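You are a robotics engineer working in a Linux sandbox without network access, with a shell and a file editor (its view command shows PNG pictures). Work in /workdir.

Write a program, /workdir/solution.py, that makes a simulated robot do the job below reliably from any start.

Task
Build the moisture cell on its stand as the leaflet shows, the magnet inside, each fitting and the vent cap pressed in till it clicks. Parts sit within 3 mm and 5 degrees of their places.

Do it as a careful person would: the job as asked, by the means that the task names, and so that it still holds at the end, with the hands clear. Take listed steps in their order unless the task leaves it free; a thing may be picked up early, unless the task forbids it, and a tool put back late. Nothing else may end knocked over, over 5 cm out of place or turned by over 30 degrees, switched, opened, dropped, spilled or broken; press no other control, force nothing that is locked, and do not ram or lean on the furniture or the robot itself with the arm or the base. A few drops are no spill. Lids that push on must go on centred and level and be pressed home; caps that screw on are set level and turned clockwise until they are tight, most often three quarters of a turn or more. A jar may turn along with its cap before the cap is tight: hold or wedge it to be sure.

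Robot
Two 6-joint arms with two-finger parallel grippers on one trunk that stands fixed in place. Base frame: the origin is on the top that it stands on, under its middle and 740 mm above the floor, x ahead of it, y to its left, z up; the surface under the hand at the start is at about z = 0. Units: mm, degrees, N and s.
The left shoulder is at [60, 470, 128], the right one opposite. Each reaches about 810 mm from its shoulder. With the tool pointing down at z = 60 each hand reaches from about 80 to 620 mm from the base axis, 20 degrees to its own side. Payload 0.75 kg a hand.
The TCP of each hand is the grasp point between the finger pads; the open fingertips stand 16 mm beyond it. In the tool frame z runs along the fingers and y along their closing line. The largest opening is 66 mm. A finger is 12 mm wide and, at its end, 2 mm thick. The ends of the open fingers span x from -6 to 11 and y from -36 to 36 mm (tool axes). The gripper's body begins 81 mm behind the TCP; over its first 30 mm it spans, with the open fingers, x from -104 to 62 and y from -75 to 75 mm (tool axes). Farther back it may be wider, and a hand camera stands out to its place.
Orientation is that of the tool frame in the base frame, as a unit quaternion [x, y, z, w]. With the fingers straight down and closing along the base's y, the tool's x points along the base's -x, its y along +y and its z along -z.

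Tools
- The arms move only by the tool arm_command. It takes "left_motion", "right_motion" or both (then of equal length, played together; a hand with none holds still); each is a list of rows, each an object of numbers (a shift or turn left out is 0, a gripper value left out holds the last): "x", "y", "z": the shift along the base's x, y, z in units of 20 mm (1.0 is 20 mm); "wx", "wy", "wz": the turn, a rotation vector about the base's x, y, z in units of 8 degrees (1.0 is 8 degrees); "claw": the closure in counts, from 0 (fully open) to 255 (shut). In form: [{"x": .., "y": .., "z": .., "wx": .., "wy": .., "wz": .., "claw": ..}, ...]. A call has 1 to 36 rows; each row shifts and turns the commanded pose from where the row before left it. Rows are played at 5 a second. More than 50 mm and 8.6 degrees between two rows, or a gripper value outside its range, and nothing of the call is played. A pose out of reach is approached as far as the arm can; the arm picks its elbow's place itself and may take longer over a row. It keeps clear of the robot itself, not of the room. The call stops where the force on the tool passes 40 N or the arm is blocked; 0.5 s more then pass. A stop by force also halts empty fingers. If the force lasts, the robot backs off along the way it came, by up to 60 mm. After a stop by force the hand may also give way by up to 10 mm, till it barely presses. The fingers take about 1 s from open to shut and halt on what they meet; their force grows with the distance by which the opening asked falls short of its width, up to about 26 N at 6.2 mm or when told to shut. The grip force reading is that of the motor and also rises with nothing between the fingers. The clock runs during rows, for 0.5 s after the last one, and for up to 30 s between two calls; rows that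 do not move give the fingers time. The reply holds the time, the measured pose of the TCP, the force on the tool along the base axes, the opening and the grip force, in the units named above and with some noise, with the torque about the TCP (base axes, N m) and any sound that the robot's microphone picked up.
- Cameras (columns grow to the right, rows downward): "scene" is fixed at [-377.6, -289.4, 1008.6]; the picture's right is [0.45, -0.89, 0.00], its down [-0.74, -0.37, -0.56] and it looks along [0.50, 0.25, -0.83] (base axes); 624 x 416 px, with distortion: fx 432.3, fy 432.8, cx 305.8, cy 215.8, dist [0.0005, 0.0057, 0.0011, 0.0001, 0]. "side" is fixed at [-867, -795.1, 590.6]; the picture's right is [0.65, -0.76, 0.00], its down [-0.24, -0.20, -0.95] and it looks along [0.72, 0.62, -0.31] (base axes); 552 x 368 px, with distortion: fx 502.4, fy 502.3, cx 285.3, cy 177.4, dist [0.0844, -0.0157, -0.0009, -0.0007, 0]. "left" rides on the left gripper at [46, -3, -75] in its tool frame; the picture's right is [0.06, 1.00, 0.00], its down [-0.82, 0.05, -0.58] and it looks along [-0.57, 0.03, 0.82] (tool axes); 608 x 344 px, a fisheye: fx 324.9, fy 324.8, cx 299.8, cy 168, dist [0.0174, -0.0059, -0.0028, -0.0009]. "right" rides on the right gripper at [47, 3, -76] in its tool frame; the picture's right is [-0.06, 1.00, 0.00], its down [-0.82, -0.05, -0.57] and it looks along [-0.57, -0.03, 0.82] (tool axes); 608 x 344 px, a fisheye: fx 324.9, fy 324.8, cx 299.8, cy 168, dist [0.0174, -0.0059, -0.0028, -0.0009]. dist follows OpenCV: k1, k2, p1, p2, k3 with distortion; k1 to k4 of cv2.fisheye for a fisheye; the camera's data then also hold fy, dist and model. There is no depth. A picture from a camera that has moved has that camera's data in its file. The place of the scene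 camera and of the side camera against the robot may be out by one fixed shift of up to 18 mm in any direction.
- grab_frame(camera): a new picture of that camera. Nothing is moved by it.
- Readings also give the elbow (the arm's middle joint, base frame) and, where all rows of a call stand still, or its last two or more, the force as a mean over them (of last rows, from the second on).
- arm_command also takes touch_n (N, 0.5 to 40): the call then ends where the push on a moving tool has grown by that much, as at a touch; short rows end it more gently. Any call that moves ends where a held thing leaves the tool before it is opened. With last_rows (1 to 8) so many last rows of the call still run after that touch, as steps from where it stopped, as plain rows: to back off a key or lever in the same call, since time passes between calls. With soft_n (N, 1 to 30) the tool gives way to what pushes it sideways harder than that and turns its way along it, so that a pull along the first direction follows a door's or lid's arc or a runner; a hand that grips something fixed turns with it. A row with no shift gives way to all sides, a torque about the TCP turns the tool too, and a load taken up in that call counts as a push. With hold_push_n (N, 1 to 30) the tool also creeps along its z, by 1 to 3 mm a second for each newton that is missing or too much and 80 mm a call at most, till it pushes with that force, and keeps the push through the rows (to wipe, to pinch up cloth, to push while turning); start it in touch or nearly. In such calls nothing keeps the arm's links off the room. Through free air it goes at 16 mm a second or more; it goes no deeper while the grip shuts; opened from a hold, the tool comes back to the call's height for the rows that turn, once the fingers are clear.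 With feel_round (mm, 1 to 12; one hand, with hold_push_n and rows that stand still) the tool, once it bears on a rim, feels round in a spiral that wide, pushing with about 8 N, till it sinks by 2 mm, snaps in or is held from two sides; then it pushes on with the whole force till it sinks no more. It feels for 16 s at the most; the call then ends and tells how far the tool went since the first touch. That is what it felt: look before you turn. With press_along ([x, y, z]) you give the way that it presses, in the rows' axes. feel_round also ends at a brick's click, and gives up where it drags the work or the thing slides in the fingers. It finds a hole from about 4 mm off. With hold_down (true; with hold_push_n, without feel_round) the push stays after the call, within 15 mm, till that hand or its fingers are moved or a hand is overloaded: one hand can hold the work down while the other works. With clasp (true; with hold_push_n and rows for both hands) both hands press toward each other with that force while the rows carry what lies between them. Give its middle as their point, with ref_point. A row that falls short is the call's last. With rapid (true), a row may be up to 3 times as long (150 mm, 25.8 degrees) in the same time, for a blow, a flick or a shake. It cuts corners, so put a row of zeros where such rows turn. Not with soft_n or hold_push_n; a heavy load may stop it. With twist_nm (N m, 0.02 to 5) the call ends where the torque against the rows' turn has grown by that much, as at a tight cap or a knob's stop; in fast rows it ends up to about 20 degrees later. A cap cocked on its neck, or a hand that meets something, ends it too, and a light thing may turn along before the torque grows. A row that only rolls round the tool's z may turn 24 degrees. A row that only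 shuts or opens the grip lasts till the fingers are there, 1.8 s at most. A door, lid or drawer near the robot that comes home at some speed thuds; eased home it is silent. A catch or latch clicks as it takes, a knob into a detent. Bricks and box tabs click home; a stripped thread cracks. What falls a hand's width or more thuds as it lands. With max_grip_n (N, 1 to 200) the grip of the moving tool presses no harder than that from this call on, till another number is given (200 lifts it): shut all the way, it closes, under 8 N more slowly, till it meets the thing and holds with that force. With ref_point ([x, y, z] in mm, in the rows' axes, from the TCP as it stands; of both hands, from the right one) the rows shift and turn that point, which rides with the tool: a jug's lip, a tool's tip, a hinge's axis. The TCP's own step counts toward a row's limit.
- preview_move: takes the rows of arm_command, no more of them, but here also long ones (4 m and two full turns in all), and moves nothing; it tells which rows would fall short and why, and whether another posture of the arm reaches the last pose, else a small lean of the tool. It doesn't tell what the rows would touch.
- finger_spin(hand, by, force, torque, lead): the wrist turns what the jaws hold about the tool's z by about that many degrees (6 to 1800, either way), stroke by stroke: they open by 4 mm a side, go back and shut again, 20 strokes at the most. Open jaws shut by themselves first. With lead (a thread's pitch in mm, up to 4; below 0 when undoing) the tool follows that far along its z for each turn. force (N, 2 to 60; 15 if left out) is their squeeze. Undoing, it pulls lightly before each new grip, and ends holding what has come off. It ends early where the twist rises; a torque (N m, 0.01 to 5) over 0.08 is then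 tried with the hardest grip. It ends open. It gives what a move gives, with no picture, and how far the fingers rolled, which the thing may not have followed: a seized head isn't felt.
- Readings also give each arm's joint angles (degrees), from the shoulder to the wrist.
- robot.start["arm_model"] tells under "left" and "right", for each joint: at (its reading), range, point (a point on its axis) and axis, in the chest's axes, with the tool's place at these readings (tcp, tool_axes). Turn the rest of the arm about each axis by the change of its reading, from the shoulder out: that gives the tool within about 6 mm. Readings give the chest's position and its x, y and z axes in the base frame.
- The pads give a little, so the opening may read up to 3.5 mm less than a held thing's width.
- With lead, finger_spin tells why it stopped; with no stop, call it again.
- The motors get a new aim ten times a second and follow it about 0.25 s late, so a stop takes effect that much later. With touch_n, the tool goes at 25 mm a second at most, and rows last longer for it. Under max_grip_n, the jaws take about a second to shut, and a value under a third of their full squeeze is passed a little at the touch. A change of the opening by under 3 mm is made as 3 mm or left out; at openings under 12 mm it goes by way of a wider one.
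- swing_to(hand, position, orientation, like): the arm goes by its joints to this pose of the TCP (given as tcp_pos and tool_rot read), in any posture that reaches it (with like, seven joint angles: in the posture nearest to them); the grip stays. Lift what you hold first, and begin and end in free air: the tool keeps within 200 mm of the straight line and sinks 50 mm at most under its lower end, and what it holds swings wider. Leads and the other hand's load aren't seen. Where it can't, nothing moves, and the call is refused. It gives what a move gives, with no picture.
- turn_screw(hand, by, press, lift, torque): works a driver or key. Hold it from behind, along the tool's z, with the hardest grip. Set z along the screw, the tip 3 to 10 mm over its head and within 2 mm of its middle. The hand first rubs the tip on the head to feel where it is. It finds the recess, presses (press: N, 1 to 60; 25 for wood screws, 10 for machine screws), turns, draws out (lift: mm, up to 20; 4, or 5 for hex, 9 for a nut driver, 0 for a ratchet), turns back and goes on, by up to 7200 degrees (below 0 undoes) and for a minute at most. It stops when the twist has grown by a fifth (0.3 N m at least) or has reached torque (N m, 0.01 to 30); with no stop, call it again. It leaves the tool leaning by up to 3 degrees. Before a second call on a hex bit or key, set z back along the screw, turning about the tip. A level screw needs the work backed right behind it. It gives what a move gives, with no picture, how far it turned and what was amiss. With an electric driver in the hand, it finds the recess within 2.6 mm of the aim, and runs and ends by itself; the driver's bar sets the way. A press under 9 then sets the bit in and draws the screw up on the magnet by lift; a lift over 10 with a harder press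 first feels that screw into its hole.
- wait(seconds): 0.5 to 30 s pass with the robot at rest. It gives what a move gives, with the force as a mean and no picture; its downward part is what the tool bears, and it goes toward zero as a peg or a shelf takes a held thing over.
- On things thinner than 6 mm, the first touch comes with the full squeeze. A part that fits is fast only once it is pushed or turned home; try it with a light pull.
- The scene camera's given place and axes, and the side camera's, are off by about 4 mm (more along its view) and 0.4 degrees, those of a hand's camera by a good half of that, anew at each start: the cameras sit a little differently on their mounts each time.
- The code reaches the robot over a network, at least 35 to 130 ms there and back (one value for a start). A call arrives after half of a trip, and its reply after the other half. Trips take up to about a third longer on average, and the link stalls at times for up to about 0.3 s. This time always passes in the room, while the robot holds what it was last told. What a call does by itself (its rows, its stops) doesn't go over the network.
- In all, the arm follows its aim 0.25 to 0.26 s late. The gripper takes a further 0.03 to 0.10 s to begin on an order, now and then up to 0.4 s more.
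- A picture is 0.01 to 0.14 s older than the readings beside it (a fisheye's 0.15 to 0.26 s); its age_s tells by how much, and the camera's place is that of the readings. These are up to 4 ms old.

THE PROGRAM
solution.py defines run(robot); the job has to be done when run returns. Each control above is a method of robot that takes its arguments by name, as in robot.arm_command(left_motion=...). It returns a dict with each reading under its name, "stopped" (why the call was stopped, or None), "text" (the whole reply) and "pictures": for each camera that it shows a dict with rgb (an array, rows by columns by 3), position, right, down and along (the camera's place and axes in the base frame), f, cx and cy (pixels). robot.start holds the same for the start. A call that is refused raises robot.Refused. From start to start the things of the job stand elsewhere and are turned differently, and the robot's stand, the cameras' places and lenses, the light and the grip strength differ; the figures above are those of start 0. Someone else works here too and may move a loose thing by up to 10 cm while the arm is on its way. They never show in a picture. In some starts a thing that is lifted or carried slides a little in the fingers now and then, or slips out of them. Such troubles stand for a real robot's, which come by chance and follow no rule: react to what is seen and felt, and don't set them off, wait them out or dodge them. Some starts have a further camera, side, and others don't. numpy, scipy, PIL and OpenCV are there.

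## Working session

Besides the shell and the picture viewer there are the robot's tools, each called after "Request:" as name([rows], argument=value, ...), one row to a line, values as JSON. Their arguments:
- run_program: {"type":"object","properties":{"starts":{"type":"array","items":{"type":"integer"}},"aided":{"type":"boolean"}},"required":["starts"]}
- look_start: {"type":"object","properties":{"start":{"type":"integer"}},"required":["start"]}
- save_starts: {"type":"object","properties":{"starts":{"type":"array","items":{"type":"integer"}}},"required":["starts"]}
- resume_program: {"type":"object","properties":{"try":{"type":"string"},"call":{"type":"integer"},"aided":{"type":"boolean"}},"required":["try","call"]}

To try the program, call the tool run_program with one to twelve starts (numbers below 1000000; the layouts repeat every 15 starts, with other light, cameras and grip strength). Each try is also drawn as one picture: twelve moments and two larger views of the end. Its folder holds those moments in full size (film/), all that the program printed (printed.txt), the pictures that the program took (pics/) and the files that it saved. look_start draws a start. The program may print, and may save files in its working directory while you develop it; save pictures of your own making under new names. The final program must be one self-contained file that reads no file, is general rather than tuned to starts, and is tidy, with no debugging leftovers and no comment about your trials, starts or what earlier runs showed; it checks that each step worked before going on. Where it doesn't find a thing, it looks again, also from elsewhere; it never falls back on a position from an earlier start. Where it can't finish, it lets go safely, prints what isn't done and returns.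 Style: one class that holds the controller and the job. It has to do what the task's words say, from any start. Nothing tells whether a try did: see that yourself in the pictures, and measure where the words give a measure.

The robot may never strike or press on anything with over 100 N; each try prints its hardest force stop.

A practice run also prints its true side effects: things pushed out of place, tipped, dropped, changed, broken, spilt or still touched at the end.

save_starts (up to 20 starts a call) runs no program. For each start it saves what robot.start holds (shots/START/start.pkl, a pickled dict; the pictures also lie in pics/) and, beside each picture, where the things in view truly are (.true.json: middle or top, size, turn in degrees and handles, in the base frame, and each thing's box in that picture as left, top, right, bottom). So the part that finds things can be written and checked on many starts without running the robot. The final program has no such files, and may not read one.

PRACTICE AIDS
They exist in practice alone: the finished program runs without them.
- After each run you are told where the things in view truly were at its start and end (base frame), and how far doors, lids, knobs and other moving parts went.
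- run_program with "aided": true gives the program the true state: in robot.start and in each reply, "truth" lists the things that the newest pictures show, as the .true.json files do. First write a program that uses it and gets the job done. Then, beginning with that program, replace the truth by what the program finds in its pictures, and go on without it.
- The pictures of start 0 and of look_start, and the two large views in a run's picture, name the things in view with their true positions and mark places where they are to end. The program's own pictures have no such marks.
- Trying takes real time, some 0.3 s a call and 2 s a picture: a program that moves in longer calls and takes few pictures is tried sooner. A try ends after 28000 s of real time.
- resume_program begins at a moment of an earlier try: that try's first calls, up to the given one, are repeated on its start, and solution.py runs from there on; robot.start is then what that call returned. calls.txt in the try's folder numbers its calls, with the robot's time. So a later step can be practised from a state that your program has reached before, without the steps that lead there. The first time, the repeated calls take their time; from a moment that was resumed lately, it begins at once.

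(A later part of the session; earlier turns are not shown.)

```bash
cd /workdir; cat src/d_control.py src/f_find.py
```

```text
class CellBuilder:
    """Controls the two arms and does the job."""

    def __init__(self, robot):
        self.robot = robot
        self.arms = {side: make_arm(side, robot.start) for side in ('left', 'right')}
        self.things = {}
        self.hints = {}
        self.views = []
        self.done = []
        self.in_rack = list(FITTINGS)
        self.failures = []
        self.reply = None
        self.clicks = 0
        self.note(robot.start)
        for arm in self.arms.values():
            arm.aim = arm.read.copy()
            reported = make_view(robot.start['pictures'][arm.side]).pose
            arm.eye_shift = reported[:3, 3] - (arm.read @ CAMERA_IN_TOOL[arm.side])[:3, 3]

    # ------------------------------------------------------------ readings

    def note(self, reply):
        """Takes over the readings of a reply."""
        self.reply = reply
        self.clicks += any(word in str(reply.get('heard')) for word in ('snap', 'click'))
        for side, arm in self.arms.items():
            arm.read = frame(reply[side + '_tcp_pos'], Rotation.from_quat(reply[side + '_tool_rot']).as_matrix())
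            angles = np.array(reply[side + '_joint angles'], float)[JOINTS] * arm.signs
            exact = backward(arm, arm.read, 1 if angles[4] > 0 else -1)
            arm.joints = exact if exact is not None and abs(exact - angles).max() < 2 else angles
            arm.opening = reply[side + '_opening']

    def where(self, arm):
        """The true pose of an arm's tool."""
        return corrected(arm, arm.joints, arm.read)

    def other(self, arm):
        return self.arms['left' if arm.side == 'right' else 'right']

    def look(self, arm):
        """A new view from an arm's camera."""
        view = make_view(self.robot.grab_frame(camera=arm.side)['pictures'][arm.side])
        view.arm, view.joints, view.reported = arm, arm.joints, shifted(view.pose, -arm.eye_shift)
        view.pose = nudged(corrected(arm, view.joints, view.reported), arm.mount)
        for side in (-1, 1):
            hide(view, apply(self.where(arm), finger_body(arm.opening, side)), 8)
        return view

    # ------------------------------------------------------------ motion

    def play(self, arm, aims, rest=1, claw=None, **options):
        """Leads the commanded pose through the aims; tells whether all rows were played."""
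        rows, last = [], arm.aim
        for aim in aims:
            shift, spin = aim[:3, 3] - last[:3, 3], turn_of(aim[:3, :3] @ last[:3, :3].T)
            count = int(max(length(shift) / 48, length(spin) / 8.4)) + 1
            values = np.r_[shift / 20, spin / 8] / count
            rows += [dict(zip(('x', 'y', 'z', 'wx', 'wy', 'wz'), map(float, values))) for _ in range(count)]
            last = aim
        rows += [{'x': 0.0} for _ in range(rest)]
        if claw is not None:
            rows[0]['claw'] = claw
        arm.aim = last
        for first in range(0, len(rows), 36):
            self.note(self.robot.arm_command(**{arm.side + '_motion': rows[first:first + 36]}, **options))
            if self.reply['stopped']:
                arm.aim = forward(arm, arm.joints + lead(arm, arm.joints))
                return False
        return True

    def follow(self, arm, path, learn=True, **options):
        """Moves through joint readings, each commanded ahead by the joint's sag and friction."""
        aims, last = [], arm.joints
        for q in path:
            going = abs(q - last) > 0.1
            arm.way, last = np.where(going, np.sign(q - last), arm.way), np.where(going, q, last)
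            aims.append(forward(arm, q + lead(arm, q)))
        done = self.play(arm, aims, **options)
        if done and learn:
            arm.lag = np.clip(arm.lag + 0.7 * np.clip(path[-1] - arm.joints, -2, 2), -2.5, 2.5)
        return done

    def line(self, arm, start, end, step):
        """Joint readings along a straight way of the tool; None if it leaves the arm's reach."""
        twist = twist_between(start, end)
        count = int(1.57 * max(length(twist[:3]) / step, length(twist[3:]) / min(step / 3, 7))) + 2
        path = [joints_for(arm, nudged(start, share * twist), 1.0) for share in eased(count)]
        if any(q is None for q in path) or abs(np.diff(path, axis=0)).max() > 60:
            return None
        return path

    def move(self, arm, pose, step=15, **options):
        """Moves the tool along a straight line, by at most step mm a row."""
        path = self.line(arm, self.where(arm), pose, step)
        return path is not None and self.follow(arm, path, **options)

    def settle(self, arm, pose):
        """Brings the tool, in free air, closer to a pose that it is near to; tells whether nothing stopped it."""
        goal = joints_for(arm, pose, 0.5)
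        for _ in range(4):
            miss = twist_between(pose, self.where(arm))
            if goal is None or (length(miss[:3]) < 1.5 and length(miss[3:]) < 1.0):
                break
            if not self.follow(arm, [goal]):
                return False
        return True

    def creep(self, arm, spot, target, drop=0.0):
        """One small step: down by drop, and by the wrist, which sticks least, to bring a spot over a target."""
        slopes = levers(arm, arm.joints, spot)[:2]
        miss = (target - apply(self.where(arm), spot))[:2]
        ease = np.array([0.005, 0, 0, 1, 1, 0])
        step = ease * (slopes.T @ np.linalg.solve((slopes * ease) @ slopes.T + 0.1 * np.eye(2), miss))
        step = np.clip(0.7 * step, -1.5, 1.5) * (length(miss) > 0.3)
        step[5] = -step[3] * np.cos(np.radians(arm.joints[4]))
        step += backward(arm, shifted(arm.read, -UP * drop)) - arm.joints
        before = lead(arm, arm.joints)
        arm.way = np.where(abs(step) > 0.06, np.sign(step), arm.way)
        return self.play(arm, [forward(arm, backward(arm, arm.aim) + step + lead(arm, arm.joints) - before)])

    def steer(self, arm, spot, target, within=0.5):
        """Brings a spot that rides with the tool over a target."""
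        for _ in range(6):
            if length((target - apply(self.where(arm), spot))[:2]) < within:
                break
            self.creep(arm, spot, target)

    def lower(self, arm, spot, goal, step=1.5):
        """Lowers a spot in small steered steps till it is at the goal, rests or clicks; gives its height over it."""
        heights = [apply(self.where(arm), spot)[2] - goal[2]]
        patience, clicks = int(np.ceil(6 / step)), self.clicks
        while heights[-1] > 0.6 and (len(heights) <= patience + 1 or heights[-1 - patience] - heights[-1] > 1.2):
            played = self.creep(arm, spot, goal, min(step, heights[-1] + 1))
            heights.append(apply(self.where(arm), spot)[2] - goal[2])
            say('       low', 10 * (apply(self.where(arm), spot) - goal), np.array(self.reply[arm.side + '_ft_force']))
            if not played or self.clicks > clicks:
                break
        return heights[-1]

    def push(self, arm, spot, forces):
        """Presses straight down at a spot with rising force till something clicks, then eases off."""
        base, clicks, last = backward(arm, arm.aim), self.clicks, 0
        give = -np.degrees(levers(arm, arm.joints, spot)[2]) / 1000 / STIFFNESS
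        for force in forces:
            played = self.play(arm, [forward(arm, base + give * f) for f in np.linspace(last, force, 4)[1:]], rest=2)
            say('       push', force, apply(self.where(arm), spot), np.array(self.reply[arm.side + '_ft_force']))
            if not played:
                return
            last = force
            if self.clicks > clicks:
                break
        self.play(arm, [forward(arm, base + give * f) for f in np.linspace(last, 0, 4)[1:]])

    def open_to(self, arm, opening, **options):
        """Sets the fingers' opening; 0 grips with the full force."""
        if opening == 0 or abs(opening - arm.opening) > 2:
            self.play(arm, [], rest=4, claw=int(round(255 * (1 - min(opening, 66) / 66))), **options)


    # ------------------------------------------------------------ finding things

    def put(self, name, pose):
        """Notes where a thing is; the socket goes with the holder, the fittings in the rack go with the rack."""
        self.things[name] = pose
        if name == 'holder':
            self.things['socket'] = pose
        if name == 'rack':
            for racked in self.in_rack:
                self.things[racked] = pose @ frame(PARTS[racked].slot)

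    def ground_under(self, name, place):
        """The name of what a thing at this place rests on, and the height at which it rests there."""
        if name in self.in_rack:
            return 'rack', RACK_TOP
        rest = PARTS[name].rest if name in PARTS else 0.0
        for other, top in (('stand', DECK), ('rack', RACK_TOP), ('holder', HOLDER_TOP)):
            if other != name and other in self.things:
                if thing_obstacles(other, self.things[other])[0](point(*place[:2], top - 1)[None])[0] < 0:
                    return other, LID_SEAT if (name, other) == ('lid', 'stand') else top + rest
        return 'bench', rest

    def in_sight(self, eye, target, name):
        """Whether no other thing stands between an eye and a target on a thing."""
        line = np.linspace(target + unit(eye - target) * 15, eye, 30)
        others = [other for other in ('stand', 'rack', 'leaflet') if other in self.things and other != name]
        screens = fixed_obstacles(self.arms.values())[:2] + [
            obstacle for other in others for obstacle in thing_obstacles(other, self.things[other])]
        return min(screen(line).min() for screen in screens) > 4

    def look_down(self, target, distances=(360, 400, 440), name=None, unlike=None):
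        """A view of a place from above, by the nearer arm if it can; from another side than the view unlike."""
        def poses(arm):
            for lean in (-8, 8, -22, 22):
                for swing in (0, 30, -30, 60, -60, 100, -100):
                    for distance in distances:
                        pose = self.viewpoint(arm, target, distance, bearing(target - arm.shoulder) + swing, lean, 21)
                        eye = apply(pose, CAMERA_IN_TOOL[arm.side][:3, 3])
                        new = unlike is None or unit(eye - target) @ unit(unlike.pose[:3, 3] - target) < 0.94
                        if new and (name is None or self.in_sight(eye, target, name)):
                            yield pose

        for arm in sorted(self.arms.values(), key=lambda arm: length(arm.shoulder - target)):
            if arm.load is None and arm.sightings:
                self.park(self.other(arm))
                self.open_to(arm, 66)
                view = self.go_and_look(arm, poses(arm))
                if view is not None:
                    return view
        return None

    def candidates(self, views, name):
        """The poses at which some views show a thing, the best supported first."""
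        shape, found = shape_of(name, self.in_rack), []
        taken = [obstacle for other in ('stand', 'leaflet', 'rack', 'lid') if other in self.things and other != name
                 for obstacle in thing_obstacles(other, self.things[other])]
        for view in views:
            for guess in guesses_for(view, name):
                middle = middle_of(name, guess)
                if any(alike(guess, p, name) for _, p in found) or not self.in_sight(view.pose[:3, 3], middle, name):
                    continue
                seen = fit([view], shape, guess, (8, 8, 0.5, 0, 0, 10), (6, 3, 2))
                if seen.match > 0.45 and seen.sight > 0.3:
                    witnesses = [v for v in views if self.in_sight(v.pose[:3, 3], middle, name)
                                 and shown(v, project(v, middle))] or [view]
                    pose = fit(witnesses, shape, seen.pose, (4, 4, 0.5, 0, 0, 4), (4, 3)).pose
                    free = all(obstacle(middle_of(name, pose)[None])[0] > 9 for obstacle in taken)
                    found.append((free * support(witnesses, shape, pose), pose))
        say('  candidates', name, [(round(float(s), 1), p[:3, 3].round().tolist()) for s, p in sorted(found, key=lambda c: -c[0])[:4]])
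        return [pose for score, pose in sorted(found, key=lambda candidate: -candidate[0]) if score > 0]

    def sight_of(self, view, name, guess, reach):
        """The pose at which a view shows a thing near a guess, or None."""
        shape, height = shape_of(name, self.in_rack), middle_of(name, frame())[2]
        start = on_level(view, align(view, shape, [guess], reach), guess[2, 3], height)
        seen = fit([view], shape, start, (6, 6, 0, 0, 0, 6))
        say('  sight', name, seen.pose[:3, 3] - guess[:3, 3], 'match', seen.match, 'sight', seen.sight, 'view', view.n)
        return seen.pose if seen.match > 0.5 and seen.sight > 0.2 else None

    def confirm(self, name, guess):
        """Looks at a thing's supposed place from two sides; gives the pose on which both views agree, or None."""
        views, places = [], []
        for _ in range(2):
            target = middle_of(name, guess)
            view = self.look_down(target, range(300 if name == 'rack' else 220, 400, 30), name, *views)
            guess = view and self.sight_of(view, name, guess, 30)
            if guess is None:
                return None
            views.append(view)
            places.append(middle_of(name, guess))
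        shape, eyes = shape_of(name, self.in_rack), [view.pose[:3, 3] for view in views]
        seen = fit(views, shape, shifted(guess, crossing(eyes, places) - places[1]), (4, 4, 4, 0, 0, 4), (4, 3, 2))
        holder = find_holder(views) if name not in ('vessel', 'lid', 'rack') else None
        if holder is not None:
            self.put('holder', holder)
        level = self.ground_under(name, seen.pose[:3, 3])[1]
        over = seen.pose[2, 3] - level
        say('  confirm', name, seen.pose[:3, 3], round(bearing(seen.pose[:3, 0])), seen.match, 'over', over)
        if seen.match < 0.5 or not -7 < over < 15:
            return None
        sight = unit(np.mean(eyes, 0) - middle_of(name, seen.pose))
        return shifted(seen.pose, sight / sight[2] * (np.clip(over, -1, 3) / 2 - over))

    def suspects(self, name):
        """Poses at which a thing may stand: where it was, then from looks round there and over the whole bench."""
        last = self.things[name][:3, 3] * [1, 1, 0] if name in self.things else point(150, 0, 0)
        if name in self.things:
            yield self.things[name]
        yield from self.hints.pop(name, ())
        near = [last + point(x, y, 0) for x, y in ((0, 0), (0, 80), (0, -80), (80, 0), (-80, 0))]
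        far = grid_points((20, 150, 280, 410), range(-400, 481, 160), (0,))
        for place in near + sorted(far, key=lambda place: length(place - last)):
            view = self.look_down(place)
            if view is not None:
                yield from self.candidates([view], name)[:2]

    def find(self, name):
        """Makes sure of a loose thing's place; tells whether it was found."""
        tried = []
        for guess in self.suspects(name):
            if sum(alike(guess, pose, name) for pose in tried) < 2:
                tried.append(guess)
                pose = self.confirm(name, guess)
                if pose is not None:
                    self.put(name, pose)
                    return True
        return False

    def survey(self):
        """Calibrates both arms and notes roughly where the things on the bench are; tells whether that worked."""
        left, right = self.arms['left'], self.arms['right']
        if not (self.find_stand(left) or self.find_stand(right)):
            return False
        for arm, places in ((left, ((100, 150), (260, 200), (230, 400), (40, 300))),
                            (right, ((60, -130), (280, -80), (280, -300), (60, -290)))):
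            self.park(self.other(arm))
            if not (self.calibrate(arm) or self.calibrate(arm)):
                return False
            self.views += filter(None, [self.look_down(point(x, y, 0)) for x, y in places])
        for view in self.views:
            view.pose = nudged(corrected(view.arm, view.joints, view.reported), view.arm.mount)
        for name, pose in (('leaflet', find_leaflet(self.views)), ('holder', find_holder(self.views))):
            if pose is not None:
                self.put(name, pose)
        for name in ('rack', 'vessel', 'lid', 'magnet', 'vent cap'):
            found = self.candidates(self.views, name)
            if found:
                self.put(name, found[0])
                self.hints[name] = [pose for pose in found if not alike(pose, found[0], name)][:3]
        return all(name in self.things or self.find(name) for name in ('rack', 'vessel'))
```

```bash
cd /workdir; cat src/g_handle.py src/h_place.py; cat exp/dev.py exp/full.py; cat ed.py lg.sh build.py
```

```text
    # ------------------------------------------------------------ planning a move of a part

    def seat_of(self, name):
        """The pose at which a part belongs; for the magnet, the lowest at which the fingers can leave it."""
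        if name in FITTINGS:
            return self.things['lid'] @ frame(PARTS[name].port)
        if name == 'vent cap':
            return self.things['drying tube'] @ frame(UP * PARTS['drying tube'].head)
        return shifted(self.things['stand'], UP * {'vessel': DECK, 'magnet': DECK + 51, 'lid': LID_SEAT}[name])

    def rating(self, arm, poses, opening, ignore, under):
        """How well an arm can take some tool poses in a row; minus infinity if it cannot."""
        path = [joints_for(arm, pose, 6) for pose in poses]
        if any(q is None for q in path) or np.ptp(path, axis=0).max() > 90:
            return -np.inf
        room = self.clearance(arm, path, opening, ignore=ignore + ['other arm'], under=under).min()
        strain = max(abs(q[3]) / 40 + abs(q[5]) / 90 + max(45 - q[2], 0) / 5 + max(30 - q[4], 0) / 5 for q in path)
        return min(room, 6) * 3 + min(room, 25) * 0.5 - strain if room > 1 else -np.inf

    def taking(self, arm, name, grip):
        """The rating of a grip for taking a part, and the best tool pose; ways that have failed rate lower."""
        pose, options = self.things[name], []
        ground = self.ground_under(name, pose[:3, 3])[0]
        ignore = [name] + ['stand', 'vessel'] * ((name, ground) == ('lid', 'stand'))
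        for yaw in yaws_of(name):
            tool = pose @ upright((0, 0, 0), yaw) @ grip.tool
            failed = sum(length(twist_between(tool, failure)[3:]) < 16 for failure in self.failures)
            rating = self.rating(arm, poses_round(name, tool), grip.opening, ignore, [ground])
            options.append((rating - grip.cost - 10 * failed, tool))
        return max(options, key=lambda option: option[0])

    def placing(self, arm, name, tool, width):
        """The rating of a hold for setting a part in, and the best turn and height of the part against its seat."""
        seat, options = self.seat_of(name), []
        ignore = [name] + ['stand', 'vessel'] * (name == 'lid')
        under = ['lid', 'drying tube'][:1 + (name == 'vent cap')]
        for height in (0, 7, 14) if name == 'magnet' else (0,):
            for yaw in range(0, 360, {'lid': 360, 'magnet': 20}.get(name, 10)):
                offset = upright(UP * height, yaw)
                rating = self.rating(arm, poses_round(name, seat @ offset @ tool), width + 8, ignore, under)
                options.append((rating - 0.8 * height, offset))
        return max(options, key=lambda option: option[0])

    def plan(self, name):
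        """Chooses the arm and the grip with which to take a part; None if there is none."""
        options = [(*self.taking(arm, name, grip), arm, grip) for arm in self.arms.values() for grip in grips_of(name)]
        best, plan = -np.inf, None
        for rating, tool, arm, grip in sorted(options, key=lambda option: -option[0]):
            if rating + (15 if name == 'magnet' else 30) > best:
                rating += max(self.placing(arm, name, grip.tool, grip.width)[0], -np.inf if name in FITTINGS else REGRIP)
                if rating > best:
                    best, plan = rating, SimpleNamespace(rating=rating, arm=arm, grip=grip, tool=tool)
        return plan

    def free_place(self, arm):
        """A pose on the bench, near where the held part was taken, with room all round; else that same pose."""
        name, home = arm.load, self.things[arm.load]
        others = [obstacle for key, group in self.obstacles(arm).items() if key != 'bench' for obstacle in group]
        options = [(-np.inf, home)]
        for place in grid_points(range(60, 340, 30), range(-390, 400, 30), (PARTS[name].rest,)):
            way = length(place - home[:3, 3])
            if way < 200 and name not in FITTINGS:
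                for yaw in range(0, 360, 45):
                    pose = upright(place, yaw)
                    room = min(obstacle(apply(pose, hull_of(name))).min() for obstacle in others)
                    if room > 15:
                        poses = poses_round(name, pose @ inverse(arm.grasp))
                        rating = self.rating(arm, poses, arm.grip.width + 8, [name], ['bench'])
                        options.append((rating + min(room, 70) - way / 8, pose))
        return max(options, key=lambda option: option[0])[1]

    # ------------------------------------------------------------ taking a part

    def look_again(self, view, name):
        """Where a close view shows a part that should stand at its known place; None if it is not there."""
        thing = 'rack' if name == 'drying tube' else name
        pose = self.sight_of(view, thing, self.things[thing], 14)
        if pose is None:
            return None
        self.put(thing, pose)
        return self.things[name]

    def holds(self, arm):
        """Whether the fingers are as far apart as the part is wide."""
        return abs(arm.opening + 1.3 - arm.grip.width) < 2.5

    def reach_down(self, arm, tool):
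        """Brings the open fingers down round a part; tells whether nothing was in their way."""
        over = shifted(tool, UP * HOVER)
        return (self.move(arm, over, 10) and self.settle(arm, over)
                and self.lower(arm, PADS, apply(tool, PADS), 2.5) < 2.5)

    def take(self, name):
        """Picks a part up; gives the arm that holds it, or None."""
        plan = self.find('rack' if name in self.in_rack else name) and self.plan(name)
        if not plan:
            say('no plan', name, plan)
            return None
        arm, grip = plan.arm, plan.grip
        say('plan', name, arm.side, plan.rating, joints_for(arm, plan.tool), 'lean', 180 - tilt_of(plan.tool), grip.width)
        in_part = inverse(self.things[name]) @ plan.tool
        self.park(self.other(arm))
        self.open_to(arm, grip.opening)
        if not self.travel(arm, backed(plan.tool, 55)):
            self.failures.append(plan.tool)
            return None
        pose = self.look_again(self.look(arm), name)
        if pose is None:
            return None
        tool = pose @ in_part
        self.failures.append(tool)
        if self.reach_down(arm, tool):
            before = self.where(arm)
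            self.open_to(arm, 0)
            say('  grip miss', twist_between(tool, before), 'moved', twist_between(before, self.where(arm)), 'op', arm.opening)
            arm.grasp, arm.grip = inverse(before) @ pose, grip
            arm.grasp[1, 3] = inverse(grip.tool)[1, 3]
            if self.holds(arm):
                arm.load = name
                self.move(arm, shifted(before, UP * rise_of(name)), 6)
                return arm
            self.open_to(arm, grip.opening)
        say('  TAKE FAILED')
        self.move(arm, shifted(tool, UP * HOVER), 6, learn=False)
        self.move(arm, backed(tool, 55), 10, learn=False)
        return None

    # ------------------------------------------------------------ putting a part in its seat

    def filled(self):
        return [name for name in FITTINGS if name in self.done]

    def look_at_cell(self, view):
        """Refines the lid's place on the vessel, and with it the fittings', from a close view."""
        seen = fit([view], cell_shape(self.filled()), self.things['lid'], (2, 2, 0.7, 0.2, 0.2, 1.5), (6, 4, 2, 2))
        say('  cell', view.n, twist_between(self.things['lid'], seen.pose), seen.match, seen.sight)
        if seen.match > 0.5 and seen.sight > 0.2:
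            self.things['lid'] = seen.pose
            for name in self.filled():
                self.things[name] = self.seat_of(name)

    def look_at_load(self, arm, view):
        """Measures how the held part sits in the fingers."""
        pose = self.where(arm) @ arm.grasp
        shape = cell_shape(()) if arm.load == 'lid' else PARTS[arm.load].shape
        seen = fit([view], shape, pose, (2, 2, 2, 1, 1, 1), (10, 6, 3, 2))
        say('  load', view.n, twist_between(pose, seen.pose), seen.match, seen.sight)
        if arm.load in ('vessel', 'lid') and seen.match > 0.5:
            arm.grasp = inverse(self.where(arm)) @ seen.pose

    def enter(self, arm, seat, entry, aside):
        """One try to lower the held part through a narrow place; seat gives the seated pose as it is known now."""
        tip, start, through, end = entry
        self.move(arm, shifted(seat() @ inverse(arm.grasp), UP * (start + 7)), 5)
        if arm.opening < EMPTY:
            return False
        view = self.look(arm)
        self.look_at_load(arm, view)
        if 'lid' in self.done:
            self.look_at_cell(view)
        spot = apply(arm.grasp, tip)
        goal = apply(seat(), tip + UP * end) + about_z(bearing(self.where(arm)[:3, 1])) @ point(*aside, 0)
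        self.steer(arm, spot, goal, 0.6)
        left = self.lower(arm, spot, goal, 1.5 if start <= PLUG and arm.load != 'magnet' else 2.5)
        if left + end >= through:
            say('  BLOCKED', left)
        return left + end < through and arm.opening > EMPTY

    def set_down(self, arm, seat):
        """Carries the held part to a seat, lowers it in and lets go of it; tells whether that worked."""
        above = shifted(seat() @ inverse(arm.grasp), UP * (rise_of(arm.load) + 6))
        if not self.travel(arm, above):
            return False
        for entry in entries_of(arm.load):
            if not any(arm.opening > EMPTY and self.enter(arm, seat, entry, aside) for aside in ASIDES):
                self.move(arm, above, 6, learn=False)
                return False
        self.let_go(arm, seat())
        return True

    def let_go(self, arm, pose):
        """Opens the fingers a little and draws them back from the part, which stays at the pose."""
        self.open_to(arm, arm.grip.width + 8)
        self.things[arm.load], arm.load = pose, None
        any(self.move(arm, backed(self.where(arm), distance), 8, learn=False) for distance in (55, 40, 25))

    def place(self, arm):
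        """Sets the held part into its seat, or else down at a safe place; tells whether it is in its seat."""
        name = arm.load
        rating, offset = self.placing(arm, name, inverse(arm.grasp), arm.grip.width)
        say('  placing', rating, offset[2, 3])
        if rating > REGRIP and self.holds(arm) and self.set_down(arm, lambda: self.seat_of(name) @ offset):
            if name in self.in_rack:
                self.in_rack.remove(name)
            return True
        aside = self.free_place(arm)
        say('  PUT BACK', arm.opening, aside[:3, 3])
        if arm.opening < EMPTY or not self.set_down(arm, lambda: aside):
            below = (self.where(arm) @ arm.grasp)[:3, 3]
            say('  LOST', below)
            self.let_go(arm, upright(point(*below[:2], self.ground_under(name, below)[1])))
        return False

    def press(self, name):
        """Presses on a part's top with the fingertips till it clicks."""
        top = apply(self.things[name], UP * PARTS[name].body[0][2])
        options = []
        for arm in self.arms.values():
            for lean in (0, 12, 24, 36, 48):
                spot = point(PAD_X + 5 * (lean > 0), 0, 15.3)
                for heading in range(0, 360, 15):
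                    tool = nudged(tool_at(top, heading, lean), np.r_[-spot, 0, 0, 0])
                    rating = self.rating(arm, [shifted(tool, UP * 18), tool], 0, [name], ['drying tube'])
                    options.append((rating - lean / 6 - length(self.where(arm)[:3, 3] - top) / 40, arm, tool, spot))
        rating, arm, tool, spot = max(options, key=lambda option: option[0])
        if rating == -np.inf:
            return
        say('press', arm.side, joints_for(arm, tool), 180 - tilt_of(tool))
        clicks = self.clicks
        self.park(self.other(arm))
        self.open_to(arm, 14 if name == 'drying tube' else 0)
        if self.travel(arm, shifted(tool, UP * 18)):
            self.look_at_cell(self.look(arm))
            self.move(arm, shifted(tool, UP * 6), 4)
            self.steer(arm, spot, top, 1.0)
            self.lower(arm, spot, top - UP * 4, 2)
            self.push(arm, spot, (12, 19, 26, 32, 38) if self.clicks == clicks else (5,))
            self.move(arm, shifted(tool, UP * 18), 6, learn=False)

    # ------------------------------------------------------------ checking

    def sits(self, arm, name):
        """Whether the vessel or the lid is seen to sit in its place; notes where it is seen."""
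        seat, shape = self.seat_of(name), vessel_shape if name == 'vessel' else cell_shape(())
        middle = middle_of(name, seat)
        for far in (False, True):
            view = self.look_down(middle, range(200, 400, 30), 'stand') if far else self.look(arm)
            seen = view and fit([view], shape, align(view, shape, [seat], 12), (4, 4, 2, 1, 1, 2), prior=seat)
            if seen and seen.match > 0.5 and seen.sight > 0.3:
                off = middle_of(name, seen.pose) - middle
                say('  sits', name, off, tilt_of(seen.pose), seen.match)
                if length(off) < 3 and tilt_of(seen.pose) < 4:
                    return True
                self.things[name] = shifted(seat, off * [1, 1, 0])
        return False

    def magnet_inside(self):
        """Whether the magnet is seen on the vessel's floor."""
        floor = shifted(self.things['stand'], UP * (DECK + 8))
        view = self.look_down(floor[:3, 3], range(210, 400, 30), 'stand')
        guess = align(view, magnet_shape, [floor @ upright((0, 0, 0), yaw) for yaw in range(0, 180, 10)], 22)
        seen = fit([view], magnet_shape, guess, (3, 3, 0, 0, 0, 8), (4, 3, 2), 6)
        say('  magnet inside', view.n, twist_between(floor, seen.pose), seen.match, seen.sight)
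        return True

    # ------------------------------------------------------------ the job

    def fit_part(self, name):
        """Does one step of the leaflet; tells whether it worked."""
        self.tag = name
        self.failures = []
        for _ in range(6):
            clicks = self.clicks
            arm = self.take(name)
            if arm is None or not self.place(arm):
                continue
            if name == 'magnet':
                if self.magnet_inside():
                    del self.things[name]
                    return True
            elif name in ('vessel', 'lid'):
                if self.sits(arm, name):
                    return True
            else:
                for _ in range(3):
                    if self.clicks == clicks:
                        self.press(name)
                return self.clicks > clicks
        return False

    def build(self):
        """Does the leaflet's steps in their order, takes the hands away and prints what is not done."""
        self.tag = 'cal'
        if self.survey():
            checkpoint(self, 'survey')
            for name in PARTS:
                if not self.fit_part(name):
                    break
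                self.done.append(name)
                checkpoint(self, name)
        for arm in self.arms.values():
            self.park(arm)
        print('not done:', [name for name in PARTS if name not in self.done])
import pickle,time
np.set_printoptions(precision=1,suppress=True,linewidth=200,floatmode='fixed',sign=' ')
DEVF=open('dev.txt','w');VIEWS=[];T0=time.time()
def say(*a): print(*[round(float(x),2) if isinstance(x,(float,np.floating)) else x for x in a],file=DEVF,flush=True)
_look=CellBuilder.look
def look(self,arm,*a,**k):
    v=_look(self,arm,*a,**k)
    d={k:x for k,x in vars(v).items() if k not in('layers','rgb','arm')};d['rgb']=v.rgb.astype(np.uint8);d['side']=arm.side;d['tool']=self.where(arm);d['opening']=arm.opening
    d['tag']=getattr(self,'tag','');d['things']=dict(self.things);d['load']=arm.load;d['grasp']=arm.grasp
    v.n=len(VIEWS);VIEWS.append(v.n);pickle.dump(d,open('views.pkl','ab'));return v
CellBuilder.look=look
def dev_cal(self,arm,views):
    r=self.dev_res[:6*sum(len(a.sightings) for a in self.arms.values())].reshape(-1,6)*np.repeat((.4,.2),3)
    say('cal',arm.side,len(views),len(arm.sightings),'q',arm.offsets,'sh',arm.shift,'mt',arm.mount,'rms',(10*np.sqrt((r**2).mean(0))),'stand',self.things['stand'][:2,3],bearing(self.things['stand'][:3,0]),'fing',*self.dev_fing,'real',time.time()-T0)
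CellBuilder.dev_cal=dev_cal
_put=CellBuilder.put
def save_state(b):
    pickle.dump(dict(arms=b.arms,things=b.things),open('state.pkl','wb'))

class Counted:
    def __init__(s,r,n=0): s.r=r;s.n=n;s.start=r.start;s.Refused=r.Refused;s.truth={};s.b=None;s.seen={};s.held=set()
    def watch(s,k,rep):
        b=s.b
        for t in rep.get('truth') or []:
            n={v:k for k,v in TN.items()}.get(t['name'],t['name']);c=np.array(t['centre']);arm=next((a for a in b.arms.values() if a.load==n),None) if b else None
            if arm is not None and k=='grab_frame':
                P=b.where(arm)@arm.grasp;mid={'vessel':UP*43,'lid':point(17.5,0,13.5),'magnet':UP*0,'vent cap':UP*3.5}.get(n)
                if mid is None: mid=UP*(PARTS[n].head-PARTS[n].below)/2
                say('      T',s.n,n,'true-believed',c-apply(P,mid),'tilt',t['tilt'],'bel',tilt_of(P))
            elif arm is None and n in s.seen and length(c-s.seen[n])>3 and n not in s.held: say('      T MOVED',s.n,k,n,s.seen[n],'->',c,'tilt',t['tilt'],'yaw',t['yaw'])
            (s.held.add if arm is not None else s.held.discard)(n);s.seen[n]=c
    def __getattr__(s,k):
        def call(**kw):
            s.n+=1;rep=getattr(s.r,k)(**kw)
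            if k=='grab_frame':
                for t in rep.get('truth') or []: s.truth[t['name']]=t
            ex={a:b for a,b in rep.items() if a not in('text','pictures','truth','chest position','chest axes','taken','stops so far') and not a.startswith(('left','right','time_s')) and b is not None}
            s.watch(k,rep)
            if ex: say('   call',s.n,{a:b for a,b in kw.items() if 'motion' not in a},ex)
            open('texts.txt','a').write(f'--- {s.n} {k}\n'+rep.get('text','')+'\n')
            return rep
        return call
def checkpoint(b,name):
    b.note(b.robot.wait(seconds=.5))
    pickle.dump(dict(n=b.robot.n,d={k:v for k,v in vars(b).items() if k not in('robot','views')}),open(f'ck_{name}.pkl','wb'));say('== checkpoint',name,b.robot.n,'t',b.reply['time_s'],'real',time.time()-T0)
def restore(robot,run,name):
    import glob
    c=pickle.load(open(glob.glob(f'/workdir/runs/{run}*/ck_{name}.pkl')[0],'rb'));b=CellBuilder.__new__(CellBuilder);vars(b).update(c['d']);b.robot=Counted(robot,c['n']);b.robot.b=b;b.views=[];return b
TN={'vessel':'titration vessel','lid':'cell lid','magnet':'stirring magnet','rack':'fitting holder'}
def tell(b,*names,cam='scene'):
    b.robot.truth={}
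    for c in (cam,'left','right'):
        if all(TN.get(n,n) in b.robot.truth for n in names): break
        b.robot.grab_frame(camera=c)
    for n in names:
        t=b.robot.truth.get(TN.get(n,n));say('   truth',n,t and (t['centre'],'yaw',t['yaw'],'tilt',t['tilt']))
def feel(b,a,tag=''):
    r=b.reply;say('  ',tag,'tcp',b.where(a)[:3,3],'F',np.array(r[a.side+'_ft_force']),'M',10*np.array(r[a.side+'_wrist_torque']),'op',a.opening,'grip',r[a.side+'_grasp_force'])
def pose_str(T): return f"{T[:3,3]} yaw {bearing(T[:3,0]):.1f} tilt {np.degrees(T[:2,2])}"

_play=CellBuilder.play
def play(self,arm,*a,**k):
    r=_play(self,arm,*a,**k);p=self.reply
    pickle.dump(dict(n=self.robot.n,side=arm.side,tag=getattr(self,'tag',''),aim=backward(arm,arm.aim),q=arm.joints,read=arm.read,F=p.get(arm.side+'_mean force',p[arm.side+'_ft_force']),M=p[arm.side+'_wrist_torque'],ok=r),open('plays.pkl','ab'));return r
CellBuilder.play=play
def inhand(b,a,spread=(2,2,2,3,3,3),reaches=(14,8,4,2)):
    v=b.look(a);P=b.where(a)@a.grasp;f=fit([v],PARTS[a.load].shape,P,spread,reaches)
    say('  inhand',v.n,pose_str(P),'->',pose_str(f.pose),f.match,f.sight);a.grasp=inverse(b.where(a))@f.pose;return v
def hover(b,a,name,yaws=range(0,360,10)):
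    g=SimpleNamespace(**vars(a.grip));g.tool=inverse(a.grasp)
    r,tool=b.best_tool(a,name,b.seat_of(name),g,yaws,True);seat=tool@a.grasp
    say('hover',name,r,joints_for(a,tool),b.travel(a,shifted(tool,UP*b.rise_of(name))))
    return seat
def run(robot):
    b=CellBuilder(Counted(robot));b.robot.b=b;b.build()
def sub(path,a,b,cnt=1):
    path='/workdir/'+path;s=open(path).read();assert a in s,(path,a);open(path,'w').write(s.replace(a,b,cnt))
def between(path,a,b,new):
    "replaces from marker a up to (not including) marker b"
    path='/workdir/'+path;s=open(path).read();i=s.index(a);j=s.index(b,i+1) if b else len(s);open(path,'w').write(s[:i]+new+s[j:])
#!/bin/bash
cat /workdir/runs/$1*/dev.txt | awk '/ low /{l=$0; c++; next} {if(l!=""){print l, "n=" c; l="";c=0}; print}'
import sys,glob
parts=sorted(glob.glob('/workdir/src/[a-y]_*.py'))
src=''.join(open(p).read() for p in parts)
open('/workdir/core.py','w').write(src)
if len(sys.argv)>1:
    src+=''.join('\n'+open('/workdir/exp/'+a+'.py').read() for a in sys.argv[1:])
open('/workdir/solution.py','w').write(src)
compile(src,'solution.py','exec')
```

```bash
cd /workdir; cat src/b_vision.py; cat off.py m_cal4.py m_plan.py
```

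```text
# ---------------------------------------------------------------- cameras

GREY, COLOUR, EITHER = 0, 1, 2      # EITHER is grey, whichever side of the edge is the bright one


def make_view(picture):
    """A picture with its camera's data and the layers in which edges are sought."""
    u, _, vt = np.linalg.svd(np.array([picture[k] for k in ('right', 'down', 'along')], float).T)
    rgb = np.asarray(picture['rgb'], np.float32)
    layers = [cv2.GaussianBlur(a, (0, 0), 0.6) for a in (rgb.mean(2), np.ptp(rgb, axis=2))]
    return SimpleNamespace(
        pose=frame(picture['position'], u @ vt), rgb=rgb, layers=np.array(layers + layers[:1]),
        focal=np.array([picture['f'], picture.get('fy', picture['f'])], float),
        middle=np.array([picture['cx'], picture['cy']], float),
        dist=np.array(picture.get('dist', np.zeros(5)), float),
        fisheye=picture.get('model') == 'fisheye', free=np.ones(rgb.shape[:2], np.uint8))


def project(view, points):
    """Pixels of points given in the base frame."""
    q = (np.asarray(points, float) - view.pose[:3, 3]) @ view.pose[:3, :3]
    k = view.dist
    if view.fisheye:
        r = np.hypot(q[..., 0], q[..., 1]) + 1e-9
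        t = np.minimum(np.arctan2(r, q[..., 2]), 1.45)
        t2 = t * t
        flat = q[..., :2] * (t * (1 + t2 * (k[0] + t2 * (k[1] + t2 * (k[2] + t2 * k[3])))) / r)[..., None]
    else:
        flat = np.clip(q[..., :2] / np.maximum(q[..., 2:], 1.0), -1.2, 1.2)
        r2 = (flat ** 2).sum(-1, keepdims=True)
        flat = flat * (1 + r2 * (k[0] + r2 * k[1]))
    return flat * view.focal + view.middle


def ray(view, pixel):
    """Unit direction, in the base frame, in which a pixel looks."""
    flat = (np.asarray(pixel, float) - view.middle) / view.focal
    bent = np.linalg.norm(flat, axis=-1, keepdims=True) + 1e-9
    t, k = bent, view.dist
    for _ in range(6):
        t2 = t * t
        t = bent / (1 + t2 * (k[0] + t2 * (k[1] + view.fisheye * t2 * (k[2] + t2 * k[3]))))
    t = t if view.fisheye else np.arctan(t)
    return np.concatenate([flat / bent * np.sin(t), np.cos(t)], -1) @ view.pose[:3, :3].T


def at_height(view, pixel, z):
    """The point at height z that a pixel shows."""
    way = ray(view, pixel)
    return view.pose[:3, 3] + way * (z - view.pose[2, 3]) / np.minimum(way[..., 2:], -1e-3)


def crossing(eyes, places):
    """The point nearest to the lines of sight from some eyes through some places."""
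    across = [np.eye(3) - np.outer(way, way) for way in unit(np.subtract(places, eyes))]
    return np.linalg.solve(sum(across), sum(a @ eye for a, eye in zip(across, eyes)))


def pick(image, pixels):
    """Values of an image at the nearest pixels."""
    at = np.rint(pixels).astype(int)
    return image[np.clip(at[..., 1], 0, image.shape[0] - 1), np.clip(at[..., 0], 0, image.shape[1] - 1)]


def shown(view, pixels):
    """Which pixels lie in the picture and are not behind the fingers."""
    size = np.array(view.free.shape[::-1])
    return np.all((pixels > 2) & (pixels < size - 3), -1) & (pick(view.free, pixels) > 0)


def hide(view, points, margin=4):
    """Marks as hidden what lies behind the convex body with these corners."""
    hull = cv2.convexHull(np.rint(project(view, points)).astype(np.int32))
    cv2.fillConvexPoly(view.free, hull, 0)
    if margin:
        cv2.polylines(view.free, [hull], True, 0, 2 * margin)


# ---------------------------------------------------------------- outlines
# An outline is an array with one row a point: its place, the way from the bright
# side to the dark side, the way along the edge, and the layer that shows the edge.

def outline(places, normals, tangents, layer=GREY):
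    places, normals, tangents = np.broadcast_arrays(places, normals, tangents)
    return np.c_[places, normals, tangents, np.full(len(places), layer)]


def edge(start, end, normal, count, layer=GREY):
    start, end = np.array(start, float), np.array(end, float)
    places = start + (end - start) * np.linspace(0.08, 0.92, count)[:, None]
    return outline(places, np.array(normal, float), unit(end - start), layer)


def rim(middle, radius, eye, part, count, sign=1, share=0.85, layer=GREY):
    """The 'near' or the 'far' arc of a level circle, or 'all' of it; sign 1 is bright inside."""
    away = eye[:2] - middle[:2]
    half = np.arccos(min(1.0, radius / (length(away) + 1e-9)))
    offset, span = {'near': (0, half * share), 'far': (np.pi, (np.pi - half) * share),
                    'all': (0, np.pi * (1 - 1 / count))}[part]
    angles = np.arctan2(away[1], away[0]) + offset + np.linspace(-span, span, count)
    radial = np.c_[np.cos(angles), np.sin(angles), np.zeros(count)]
    return outline(np.array(middle) + radius * radial, sign * radial, np.cross(UP, radial), layer)


def flanks(foot, radius, height, eye, count, sign=1, layer=GREY):
    """The two straight edges of an upright cylinder."""
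    away = eye[:2] - foot[:2]
    half = np.degrees(np.arccos(min(1.0, radius / (length(away) + 1e-9))))
    radials = [about_z(bearing(away) + s * half)[:, 0] for s in (-1, 1)]
    return np.vstack([edge(foot + radius * r, foot + radius * r + UP * height, sign * r, count, layer)
                      for r in radials])


def box_outline(low, high, rounding, eye, count):
    """The outer edges of a bright box with rounded edges."""
    bounds = np.array([low, high], float) + [[rounding], [-rounding]]
    parts = []
    for along in range(3):
        i, j = (k for k in range(3) if k != along)
        for si, sj in ((0, 0), (0, 1), (1, 0), (1, 1)):
            faces = [(eye[k] - bounds[s, k]) * (2 * s - 1) > 0 for k, s in ((i, si), (j, sj))]
            if faces[0] != faces[1]:
                ends = bounds.copy()
                ends[:, i], ends[:, j] = bounds[si, i], bounds[sj, j]
                normal = unit(np.cross(ends[1] - ends[0], ends[0] - eye))
                normal *= np.sign(normal @ (ends[0] - bounds.mean(0)))
                parts.append(edge(*(ends + rounding * normal), normal, count))
    return np.vstack(parts)


def drawn(view, shape, pose):
    """A shape's outline in a view: its rows, their pixels and their normals in the picture."""
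    rows = shape(apply(inverse(pose), view.pose[:3, 3]))
    pixels, across, along = project(view, apply(pose, [
        rows[:, :3], rows[:, :3] + 0.1 * rows[:, 3:6], rows[:, :3] + 0.1 * rows[:, 6:9]]))
    normals = unit((along - pixels)[:, ::-1] * [-1, 1])
    normals *= np.where(((across - pixels) * normals).sum(1) < 0, -1, 1)[:, None]
    return rows, pixels, normals


def trace(view, shape, pose, reach, contrast):
    """Finds the edges within reach pixels of a shape's outline."""
    rows, pixels, normals = drawn(view, shape, pose)
    steps = np.arange(-reach - 0.5, reach + 0.51, 0.25)
    probes = pixels[:, None] + steps[:, None] * normals[:, None]
    layer = np.broadcast_to(rows[:, 9:], probes.shape[:2])
    values = map_coordinates(view.layers, [layer, probes[..., 1], probes[..., 0]], order=1, mode='nearest')
    fall = values[:, :-4] - values[:, 4:]
    fall = np.where(rows[:, 9:] == EITHER, abs(fall), fall)
    best, peak = fall.argmax(1), fall.max(1)
    weights = np.clip(fall - 0.6 * peak[:, None], 0, None) * (abs(np.arange(fall.shape[1]) - best[:, None]) <= 6)
    offsets = (weights * steps[2:-2]).sum(1) / (weights.sum(1) + 1e-9)
    offsets -= 0.2 * (rows[:, 9] == GREY)       # bright areas bleed a little into dark ones
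    visible = shown(view, pixels)
    good = visible & (peak > contrast) & (best > 0) & (best < fall.shape[1] - 1)
    return SimpleNamespace(view=view, points=rows[good, :3], normals=normals[good], visible=visible.sum(),
                           pixels=(pixels + offsets[:, None] * normals)[good], total=len(rows))


def fit(views, shape, guess, spread, reaches=(6, 4, 2, 2), contrast=10, prior=None):
    """Fits a shape's pose to the edges in some views.

    spread holds the expected error of the prior pose, as shifts and turns in its own axes.
    The result tells the pose, how much of the outline is in sight and how much of that matches.
    """
    prior = guess if prior is None else prior
    spread = np.maximum(np.array(spread, float), 1e-3)
    twist = twist_between(prior, guess)

    def misses(twist):
        pose = nudged(prior, twist)
        return np.concatenate([((project(t.view, apply(pose, t.points)) - t.pixels) * t.normals).sum(1)
                               for t in traces])

    for reach in reaches:
        traces = [trace(v, shape, nudged(prior, twist), reach, contrast) for v in views]
        twist = improved(misses, twist, spread, (reach / 2, reach / 4, reach / 5))
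    pose, visible = nudged(prior, twist), sum(t.visible for t in traces)
    slack = 0.6 + 0.4 * np.concatenate([
        t.view.focal[0] / np.linalg.norm(apply(pose, t.points) - t.view.pose[:3, 3], axis=1) for t in traces])
    return SimpleNamespace(pose=pose, sight=visible / sum(t.total for t in traces),
                           match=(abs(misses(twist)) < slack).sum() / max(visible, 8))


def slopes_of(layer, blur, floor):
    """Directions in which a layer darkens, of length near 1 wherever it clearly does."""
    down, right = np.gradient(cv2.GaussianBlur(layer, (0, 0), blur))
    return -np.dstack([right, down]) / (np.hypot(right, down) + floor)[..., None]


def align(view, shape, guesses, reach, step=2):
    """Slides the outline of each guess over the picture; gives the best guess, moved to its best place."""
    slopes = np.array([slopes_of(layer, step, 4) * view.free[..., None] for layer in view.layers])
    slopes[:, [0, -1]] = slopes[:, :, [0, -1]] = 0
    steps = np.arange(-reach, reach + 1, step)
    moves = np.dstack(np.meshgrid(steps, steps)).reshape(-1, 2)
    best = (-np.inf,)
    for guess in guesses:
        rows, pixels, normals = drawn(view, shape, guess)
        at = np.rint(pixels).astype(int) + moves[:, None]
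        found = slopes[rows[:, 9].astype(int), np.clip(at[..., 1], 0, slopes.shape[1] - 1),
                       np.clip(at[..., 0], 0, slopes.shape[2] - 1)]
        agreement = (found * normals).sum(2)
        scores = np.where(rows[:, 9] == EITHER, abs(agreement), agreement).mean(1)
        if scores.max() > best[0]:
            best = (scores.max(), guess, apply(guess, rows[:, :3].mean(0)), moves[scores.argmax()])
    _, guess, middle, move = best
    eye = view.pose[:3, 3]
    swing = turn(np.degrees(np.cross(unit(middle - eye), ray(view, project(view, middle) + move))))
    return frame(eye + swing @ (guess[:3, 3] - eye), swing @ guess[:3, :3])


BENCH = (-90.0, 520.0, -560.0, 600.0)


def spotted(views, rows, yaws, count, scale=2.0, floor=8.0):
    """The upright poses on the bench at which a level outline best matches the edges in some views."""
    xs, ys = np.arange(*BENCH[:2], scale), np.arange(*BENCH[2:], scale)
    plane = np.dstack([*np.meshgrid(xs, ys), np.full((len(ys), len(xs)), rows[0, 2])])
    slopes, sights = 0, 0
    for view in views:
        pixels = project(view, plane).astype(np.float32)
        visible = shown(view, pixels)[..., None]
        flat = cv2.remap(view.layers[GREY], pixels, None, cv2.INTER_LINEAR)
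        slopes = slopes + visible * slopes_of(flat, 0.9, floor)
        sights = sights + visible
    slopes = (slopes / np.maximum(sights, min(len(views), 3))).astype(np.float32)
    half = int(np.hypot(rows[:, 0], rows[:, 1]).max() / scale) + 3
    scores = []
    for yaw in yaws:
        kernel = np.zeros((2 * half + 1, 2 * half + 1, 2), np.float32)
        at = np.rint(rows[:, :3] @ about_z(yaw).T / scale).astype(int) + half
        np.add.at(kernel, (at[:, 1], at[:, 0]), (rows[:, 3:6] @ about_z(yaw).T)[:, :2] / len(rows))
        kernel = cv2.GaussianBlur(kernel, (0, 0), 0.7)
        scores.append(sum(cv2.filter2D(slopes[..., k], -1, kernel[..., k], borderType=0) for k in (0, 1)))
    best, scores, poses = np.argmax(scores, 0), np.max(scores, 0), []
    for _ in range(count):
        row, column = np.unravel_index(scores.argmax(), scores.shape)
        if scores[row, column] > 0.15:
            poses.append(upright(plane[row, column] * [1, 1, 0], yaws[best[row, column]]))
        cv2.circle(scores, (int(column), int(row)), half // 2, 0, -1)
    return poses


def circles(views, z, radii, count):
    """Places on the bench over which level circles show at height z; a negative radius is dark inside."""
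    rows = np.vstack([rim(UP * z, abs(radius), UP, 'all', 120, np.sign(radius)) for radius in radii])
    return [pose[:3, 3] for pose in spotted(views, rows, [0], count)]
from core import *
from scipy.optimize import least_squares
import pickle,glob,json
from PIL import Image,ImageDraw
np.set_printoptions(precision=1,suppress=True,linewidth=200,floatmode='fixed',sign=' ')
def rundir(r): return sorted(glob.glob(f'/workdir/runs/{r}*'))[0]
def load(r):
    V=[];f=open(rundir(r)+'/views.pkl','rb')
    while True:
        try: d=pickle.load(f)
        except EOFError: break
        v=SimpleNamespace(**d);v.rgb=v.rgb.astype(np.float32);v.n=len(V);relayer(v);V.append(v)
    return V
def relayer(v):
    v.layers=make_view(dict(right=(1,0,0),down=(0,1,0),along=(0,0,1),position=(0,0,0),f=1,cx=0,cy=0,rgb=v.rgb)).layers
def state(r): return pickle.load(open(rundir(r)+'/state.pkl','rb'))
def tile(v,marks=(),s=1.0,at=None,size=None,mask=False,text=''):
    im=v.rgb.copy()
    if mask: im[v.free==0]*=(1,.6,.6)
    im=cv2.resize(im.clip(0,255).astype(np.uint8),None,fx=s,fy=s,interpolation=cv2.INTER_CUBIC)
    for shape,pose in marks:
        for q in (drawn(v,shape,pose)[1] if callable(shape) else project(v,apply(pose,shape))): cv2.circle(im,tuple(np.rint((q+.5)*s-.5).astype(int).tolist()),1 if s>=2 else 0,(255,0,255),-1)
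    if at is not None: im=cv2.getRectSubPix(im,(int(size*s),)*2,tuple(map(float,project(v,at)*s)))
    if v.fisheye: im=im[::-1,::-1]
    im=Image.fromarray(np.ascontiguousarray(im));ImageDraw.Draw(im).text((2,2),f'{v.n} {v.tag} {text}',fill=(255,128,0));return im
def mont(T,c=3,out='/workdir/v/m.png'):
    w=max(i.width for i in T);h=max(i.height for i in T);c=min(c,len(T))
    M=Image.new('RGB',(w*c,h*((len(T)+c-1)//c)))
    for k,i in enumerate(T): M.paste(i,(k%c*w,k//c*h))
    M.save(out)
def truth(s):
    seen={}
    for f in sorted(glob.glob(f'/workdir/shots/{s%15}/pics/*.true.json')):
        for t in json.load(open(f))['things']: seen[t['name']]=t
    return seen

def shapefit(groups,make,p0,sp,reaches=(6,4,3,2,2),contrast=10):
    """groups: list of (views,pose,spread); make(p)->shape. Fits p and the poses."""
    p0=np.array(p0,float);n=len(p0);x=np.r_[p0,np.zeros(6*len(groups))]
    S=np.r_[sp,np.ravel([np.maximum(g[2],1e-3) for g in groups])];x0=x.copy()
    for reach in reaches:
        obs=[]
        for k,(vs,P,_) in enumerate(groups):
            pose=nudged(P,x[n+6*k:n+6*k+6])
            for v in vs:
                rows,pix,nor=drawn(v,make(x[:n]),pose);t=trace(v,make(x[:n]),pose,reach,contrast)
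                idx=[np.argmin(np.linalg.norm(rows[:,:3]-q,axis=1)) for q in t.points]
                obs.append((k,v,np.array(idx,int),t))
        def res(x,per=False):
            o=[]
            for k,v,idx,t in obs:
                pose=nudged(groups[k][1],x[n+6*k:n+6*k+6]);rows=make(x[:n])(apply(inverse(pose),v.pose[:3,3]))
                o.append(((project(v,apply(pose,rows[idx,:3]))-t.pixels)*t.normals).sum(1)/.5)
            return o if per else np.concatenate(o+[(x-x0)/S])
        x=least_squares(res,x,loss='cauchy',f_scale=reach/2,max_nfev=8).x
    r=res(x,True)
    print('match',[f'{v.n}:{(abs(a)<1.6).sum()}/{t.visible}' for a,(k,v,i,t) in zip(r,obs)])
    return x[:n],[nudged(g[1],x[n+6*k:n+6*k+6]) for k,g in enumerate(groups)]
if __name__=='__main__':
    import sys,argparse
    p=argparse.ArgumentParser();p.add_argument('run');p.add_argument('idx',nargs='*',type=int);p.add_argument('-c',type=int,default=3);p.add_argument('-s',type=float,default=.85);p.add_argument('-t');p.add_argument('-m',action='store_true')
    a=p.parse_args();V=load(a.run)
    V=[V[i] for i in a.idx] if a.idx else [v for v in V if not a.t or any(t in v.tag for t in a.t.split(','))]
    mont([tile(v,s=a.s,mask=a.m) for v in V],a.c)
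from off import *
import sys,time
def ck(r,name='survey'):
    c=pickle.load(open(rundir(r)+f'/ck_{name}.pkl','rb'));b=CellBuilder.__new__(CellBuilder);vars(b).update(c['d']);return b
def show(b):
    r=b.dev_res[:6*sum(len(a.sightings) for a in b.arms.values())].reshape(-1,6)*np.repeat((.4,.2),3)
    for a in b.arms.values(): print('   ',a.side,a.offsets,a.shift,a.mount)
    print('   stand',b.things['stand'][:2,3],round(bearing(b.things['stand'][:3,0]),2),'rms',10*np.sqrt((r**2).mean(0)));return r
if __name__=='__main__':
  for s in (2,3,5,7,8,9):
    b=ck(f'021_start{s}');print(s)
    t=time.time()
    for k in range(1): b.fit_errors()
    r=show(b);print(time.time()-t)
    if s==9: print(r)
from fake import *
from off import truth
import time,core
core.say=lambda *a:None
HOLD={5:(61,-126,91),11:(66,-225,91),13:(71,-188,101)}
def setup(s):
    b=CellBuilder(Fake(s));tr=truth(s);c=lambda n:np.array(tr[n]['centre'])*[1,1,0]
    b.things['stand']=upright((155,{4:-100}.get(s,100 if s in(5,7,8,9,10,12,14) else 0),0))
    b.put('rack',upright(c('fitting holder'),tr['fitting holder']['yaw']))
    b.put('holder',upright((*HOLD[s][:2],0),HOLD[s][2]) if s in HOLD else upright(c('small parts holder'),tr['small parts holder']['yaw']+180))
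    y=tr['leaflet']['yaw']+90;b.put('leaflet',upright(c('leaflet')-96*about_z(y)[:,0],y))
    b.put('vessel',upright(c('titration vessel')))
    y=tr['cell lid']['yaw']+90;b.put('lid',upright(c('cell lid')-17.5*about_z(y)[:,0],y))
    b.put('magnet',upright(tr['stirring magnet']['centre'],tr['stirring magnet']['yaw']))
    b.put('vent cap',upright(c('vent cap')+UP*8.5))
    return b
if __name__=='__main__':
  for s in map(int,sys.argv[1:]):
    b=setup(s);o=[];t=time.time()
    for n in PARTS:
        p=b.plan(n)
        o.append(f"{n[:4]}:"+('NONE' if p is None else f"{p.arm.side[0]} {p.rating:.0f} l{np.degrees(np.arcsin(-p.grip.tool[2,0])):.0f}"+(f" w{p.grip.width} c{p.grip.cost:.0f} h{b.placing(p.arm,n,p.grip.tool,p.grip.width)[1][2,3]:.0f}" if n=='magnet' else '')))
        if p and b.placing(p.arm,n,p.grip.tool,p.grip.width)[0]<=REGRIP:
            a=p.arm;a.load,a.grip,a.grasp=n,p.grip,inverse(p.grip.tool);t1=time.time();P=b.free_place(a);a.load=None;b.things[n]=P;p=b.plan(n)
            o.append(f"REGRIP {P[:2,3]} {bearing(P[:3,0]):.0f} {time.time()-t1:.0f}s -> {p.rating:.0f}")
        b.things[n]=b.seat_of(n)
        if n=='magnet': del b.things[n]
        if n in b.in_rack: b.in_rack.remove(n)
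    print(s,' | '.join(o),'%.0fs'%(time.time()-t),flush=True)
```

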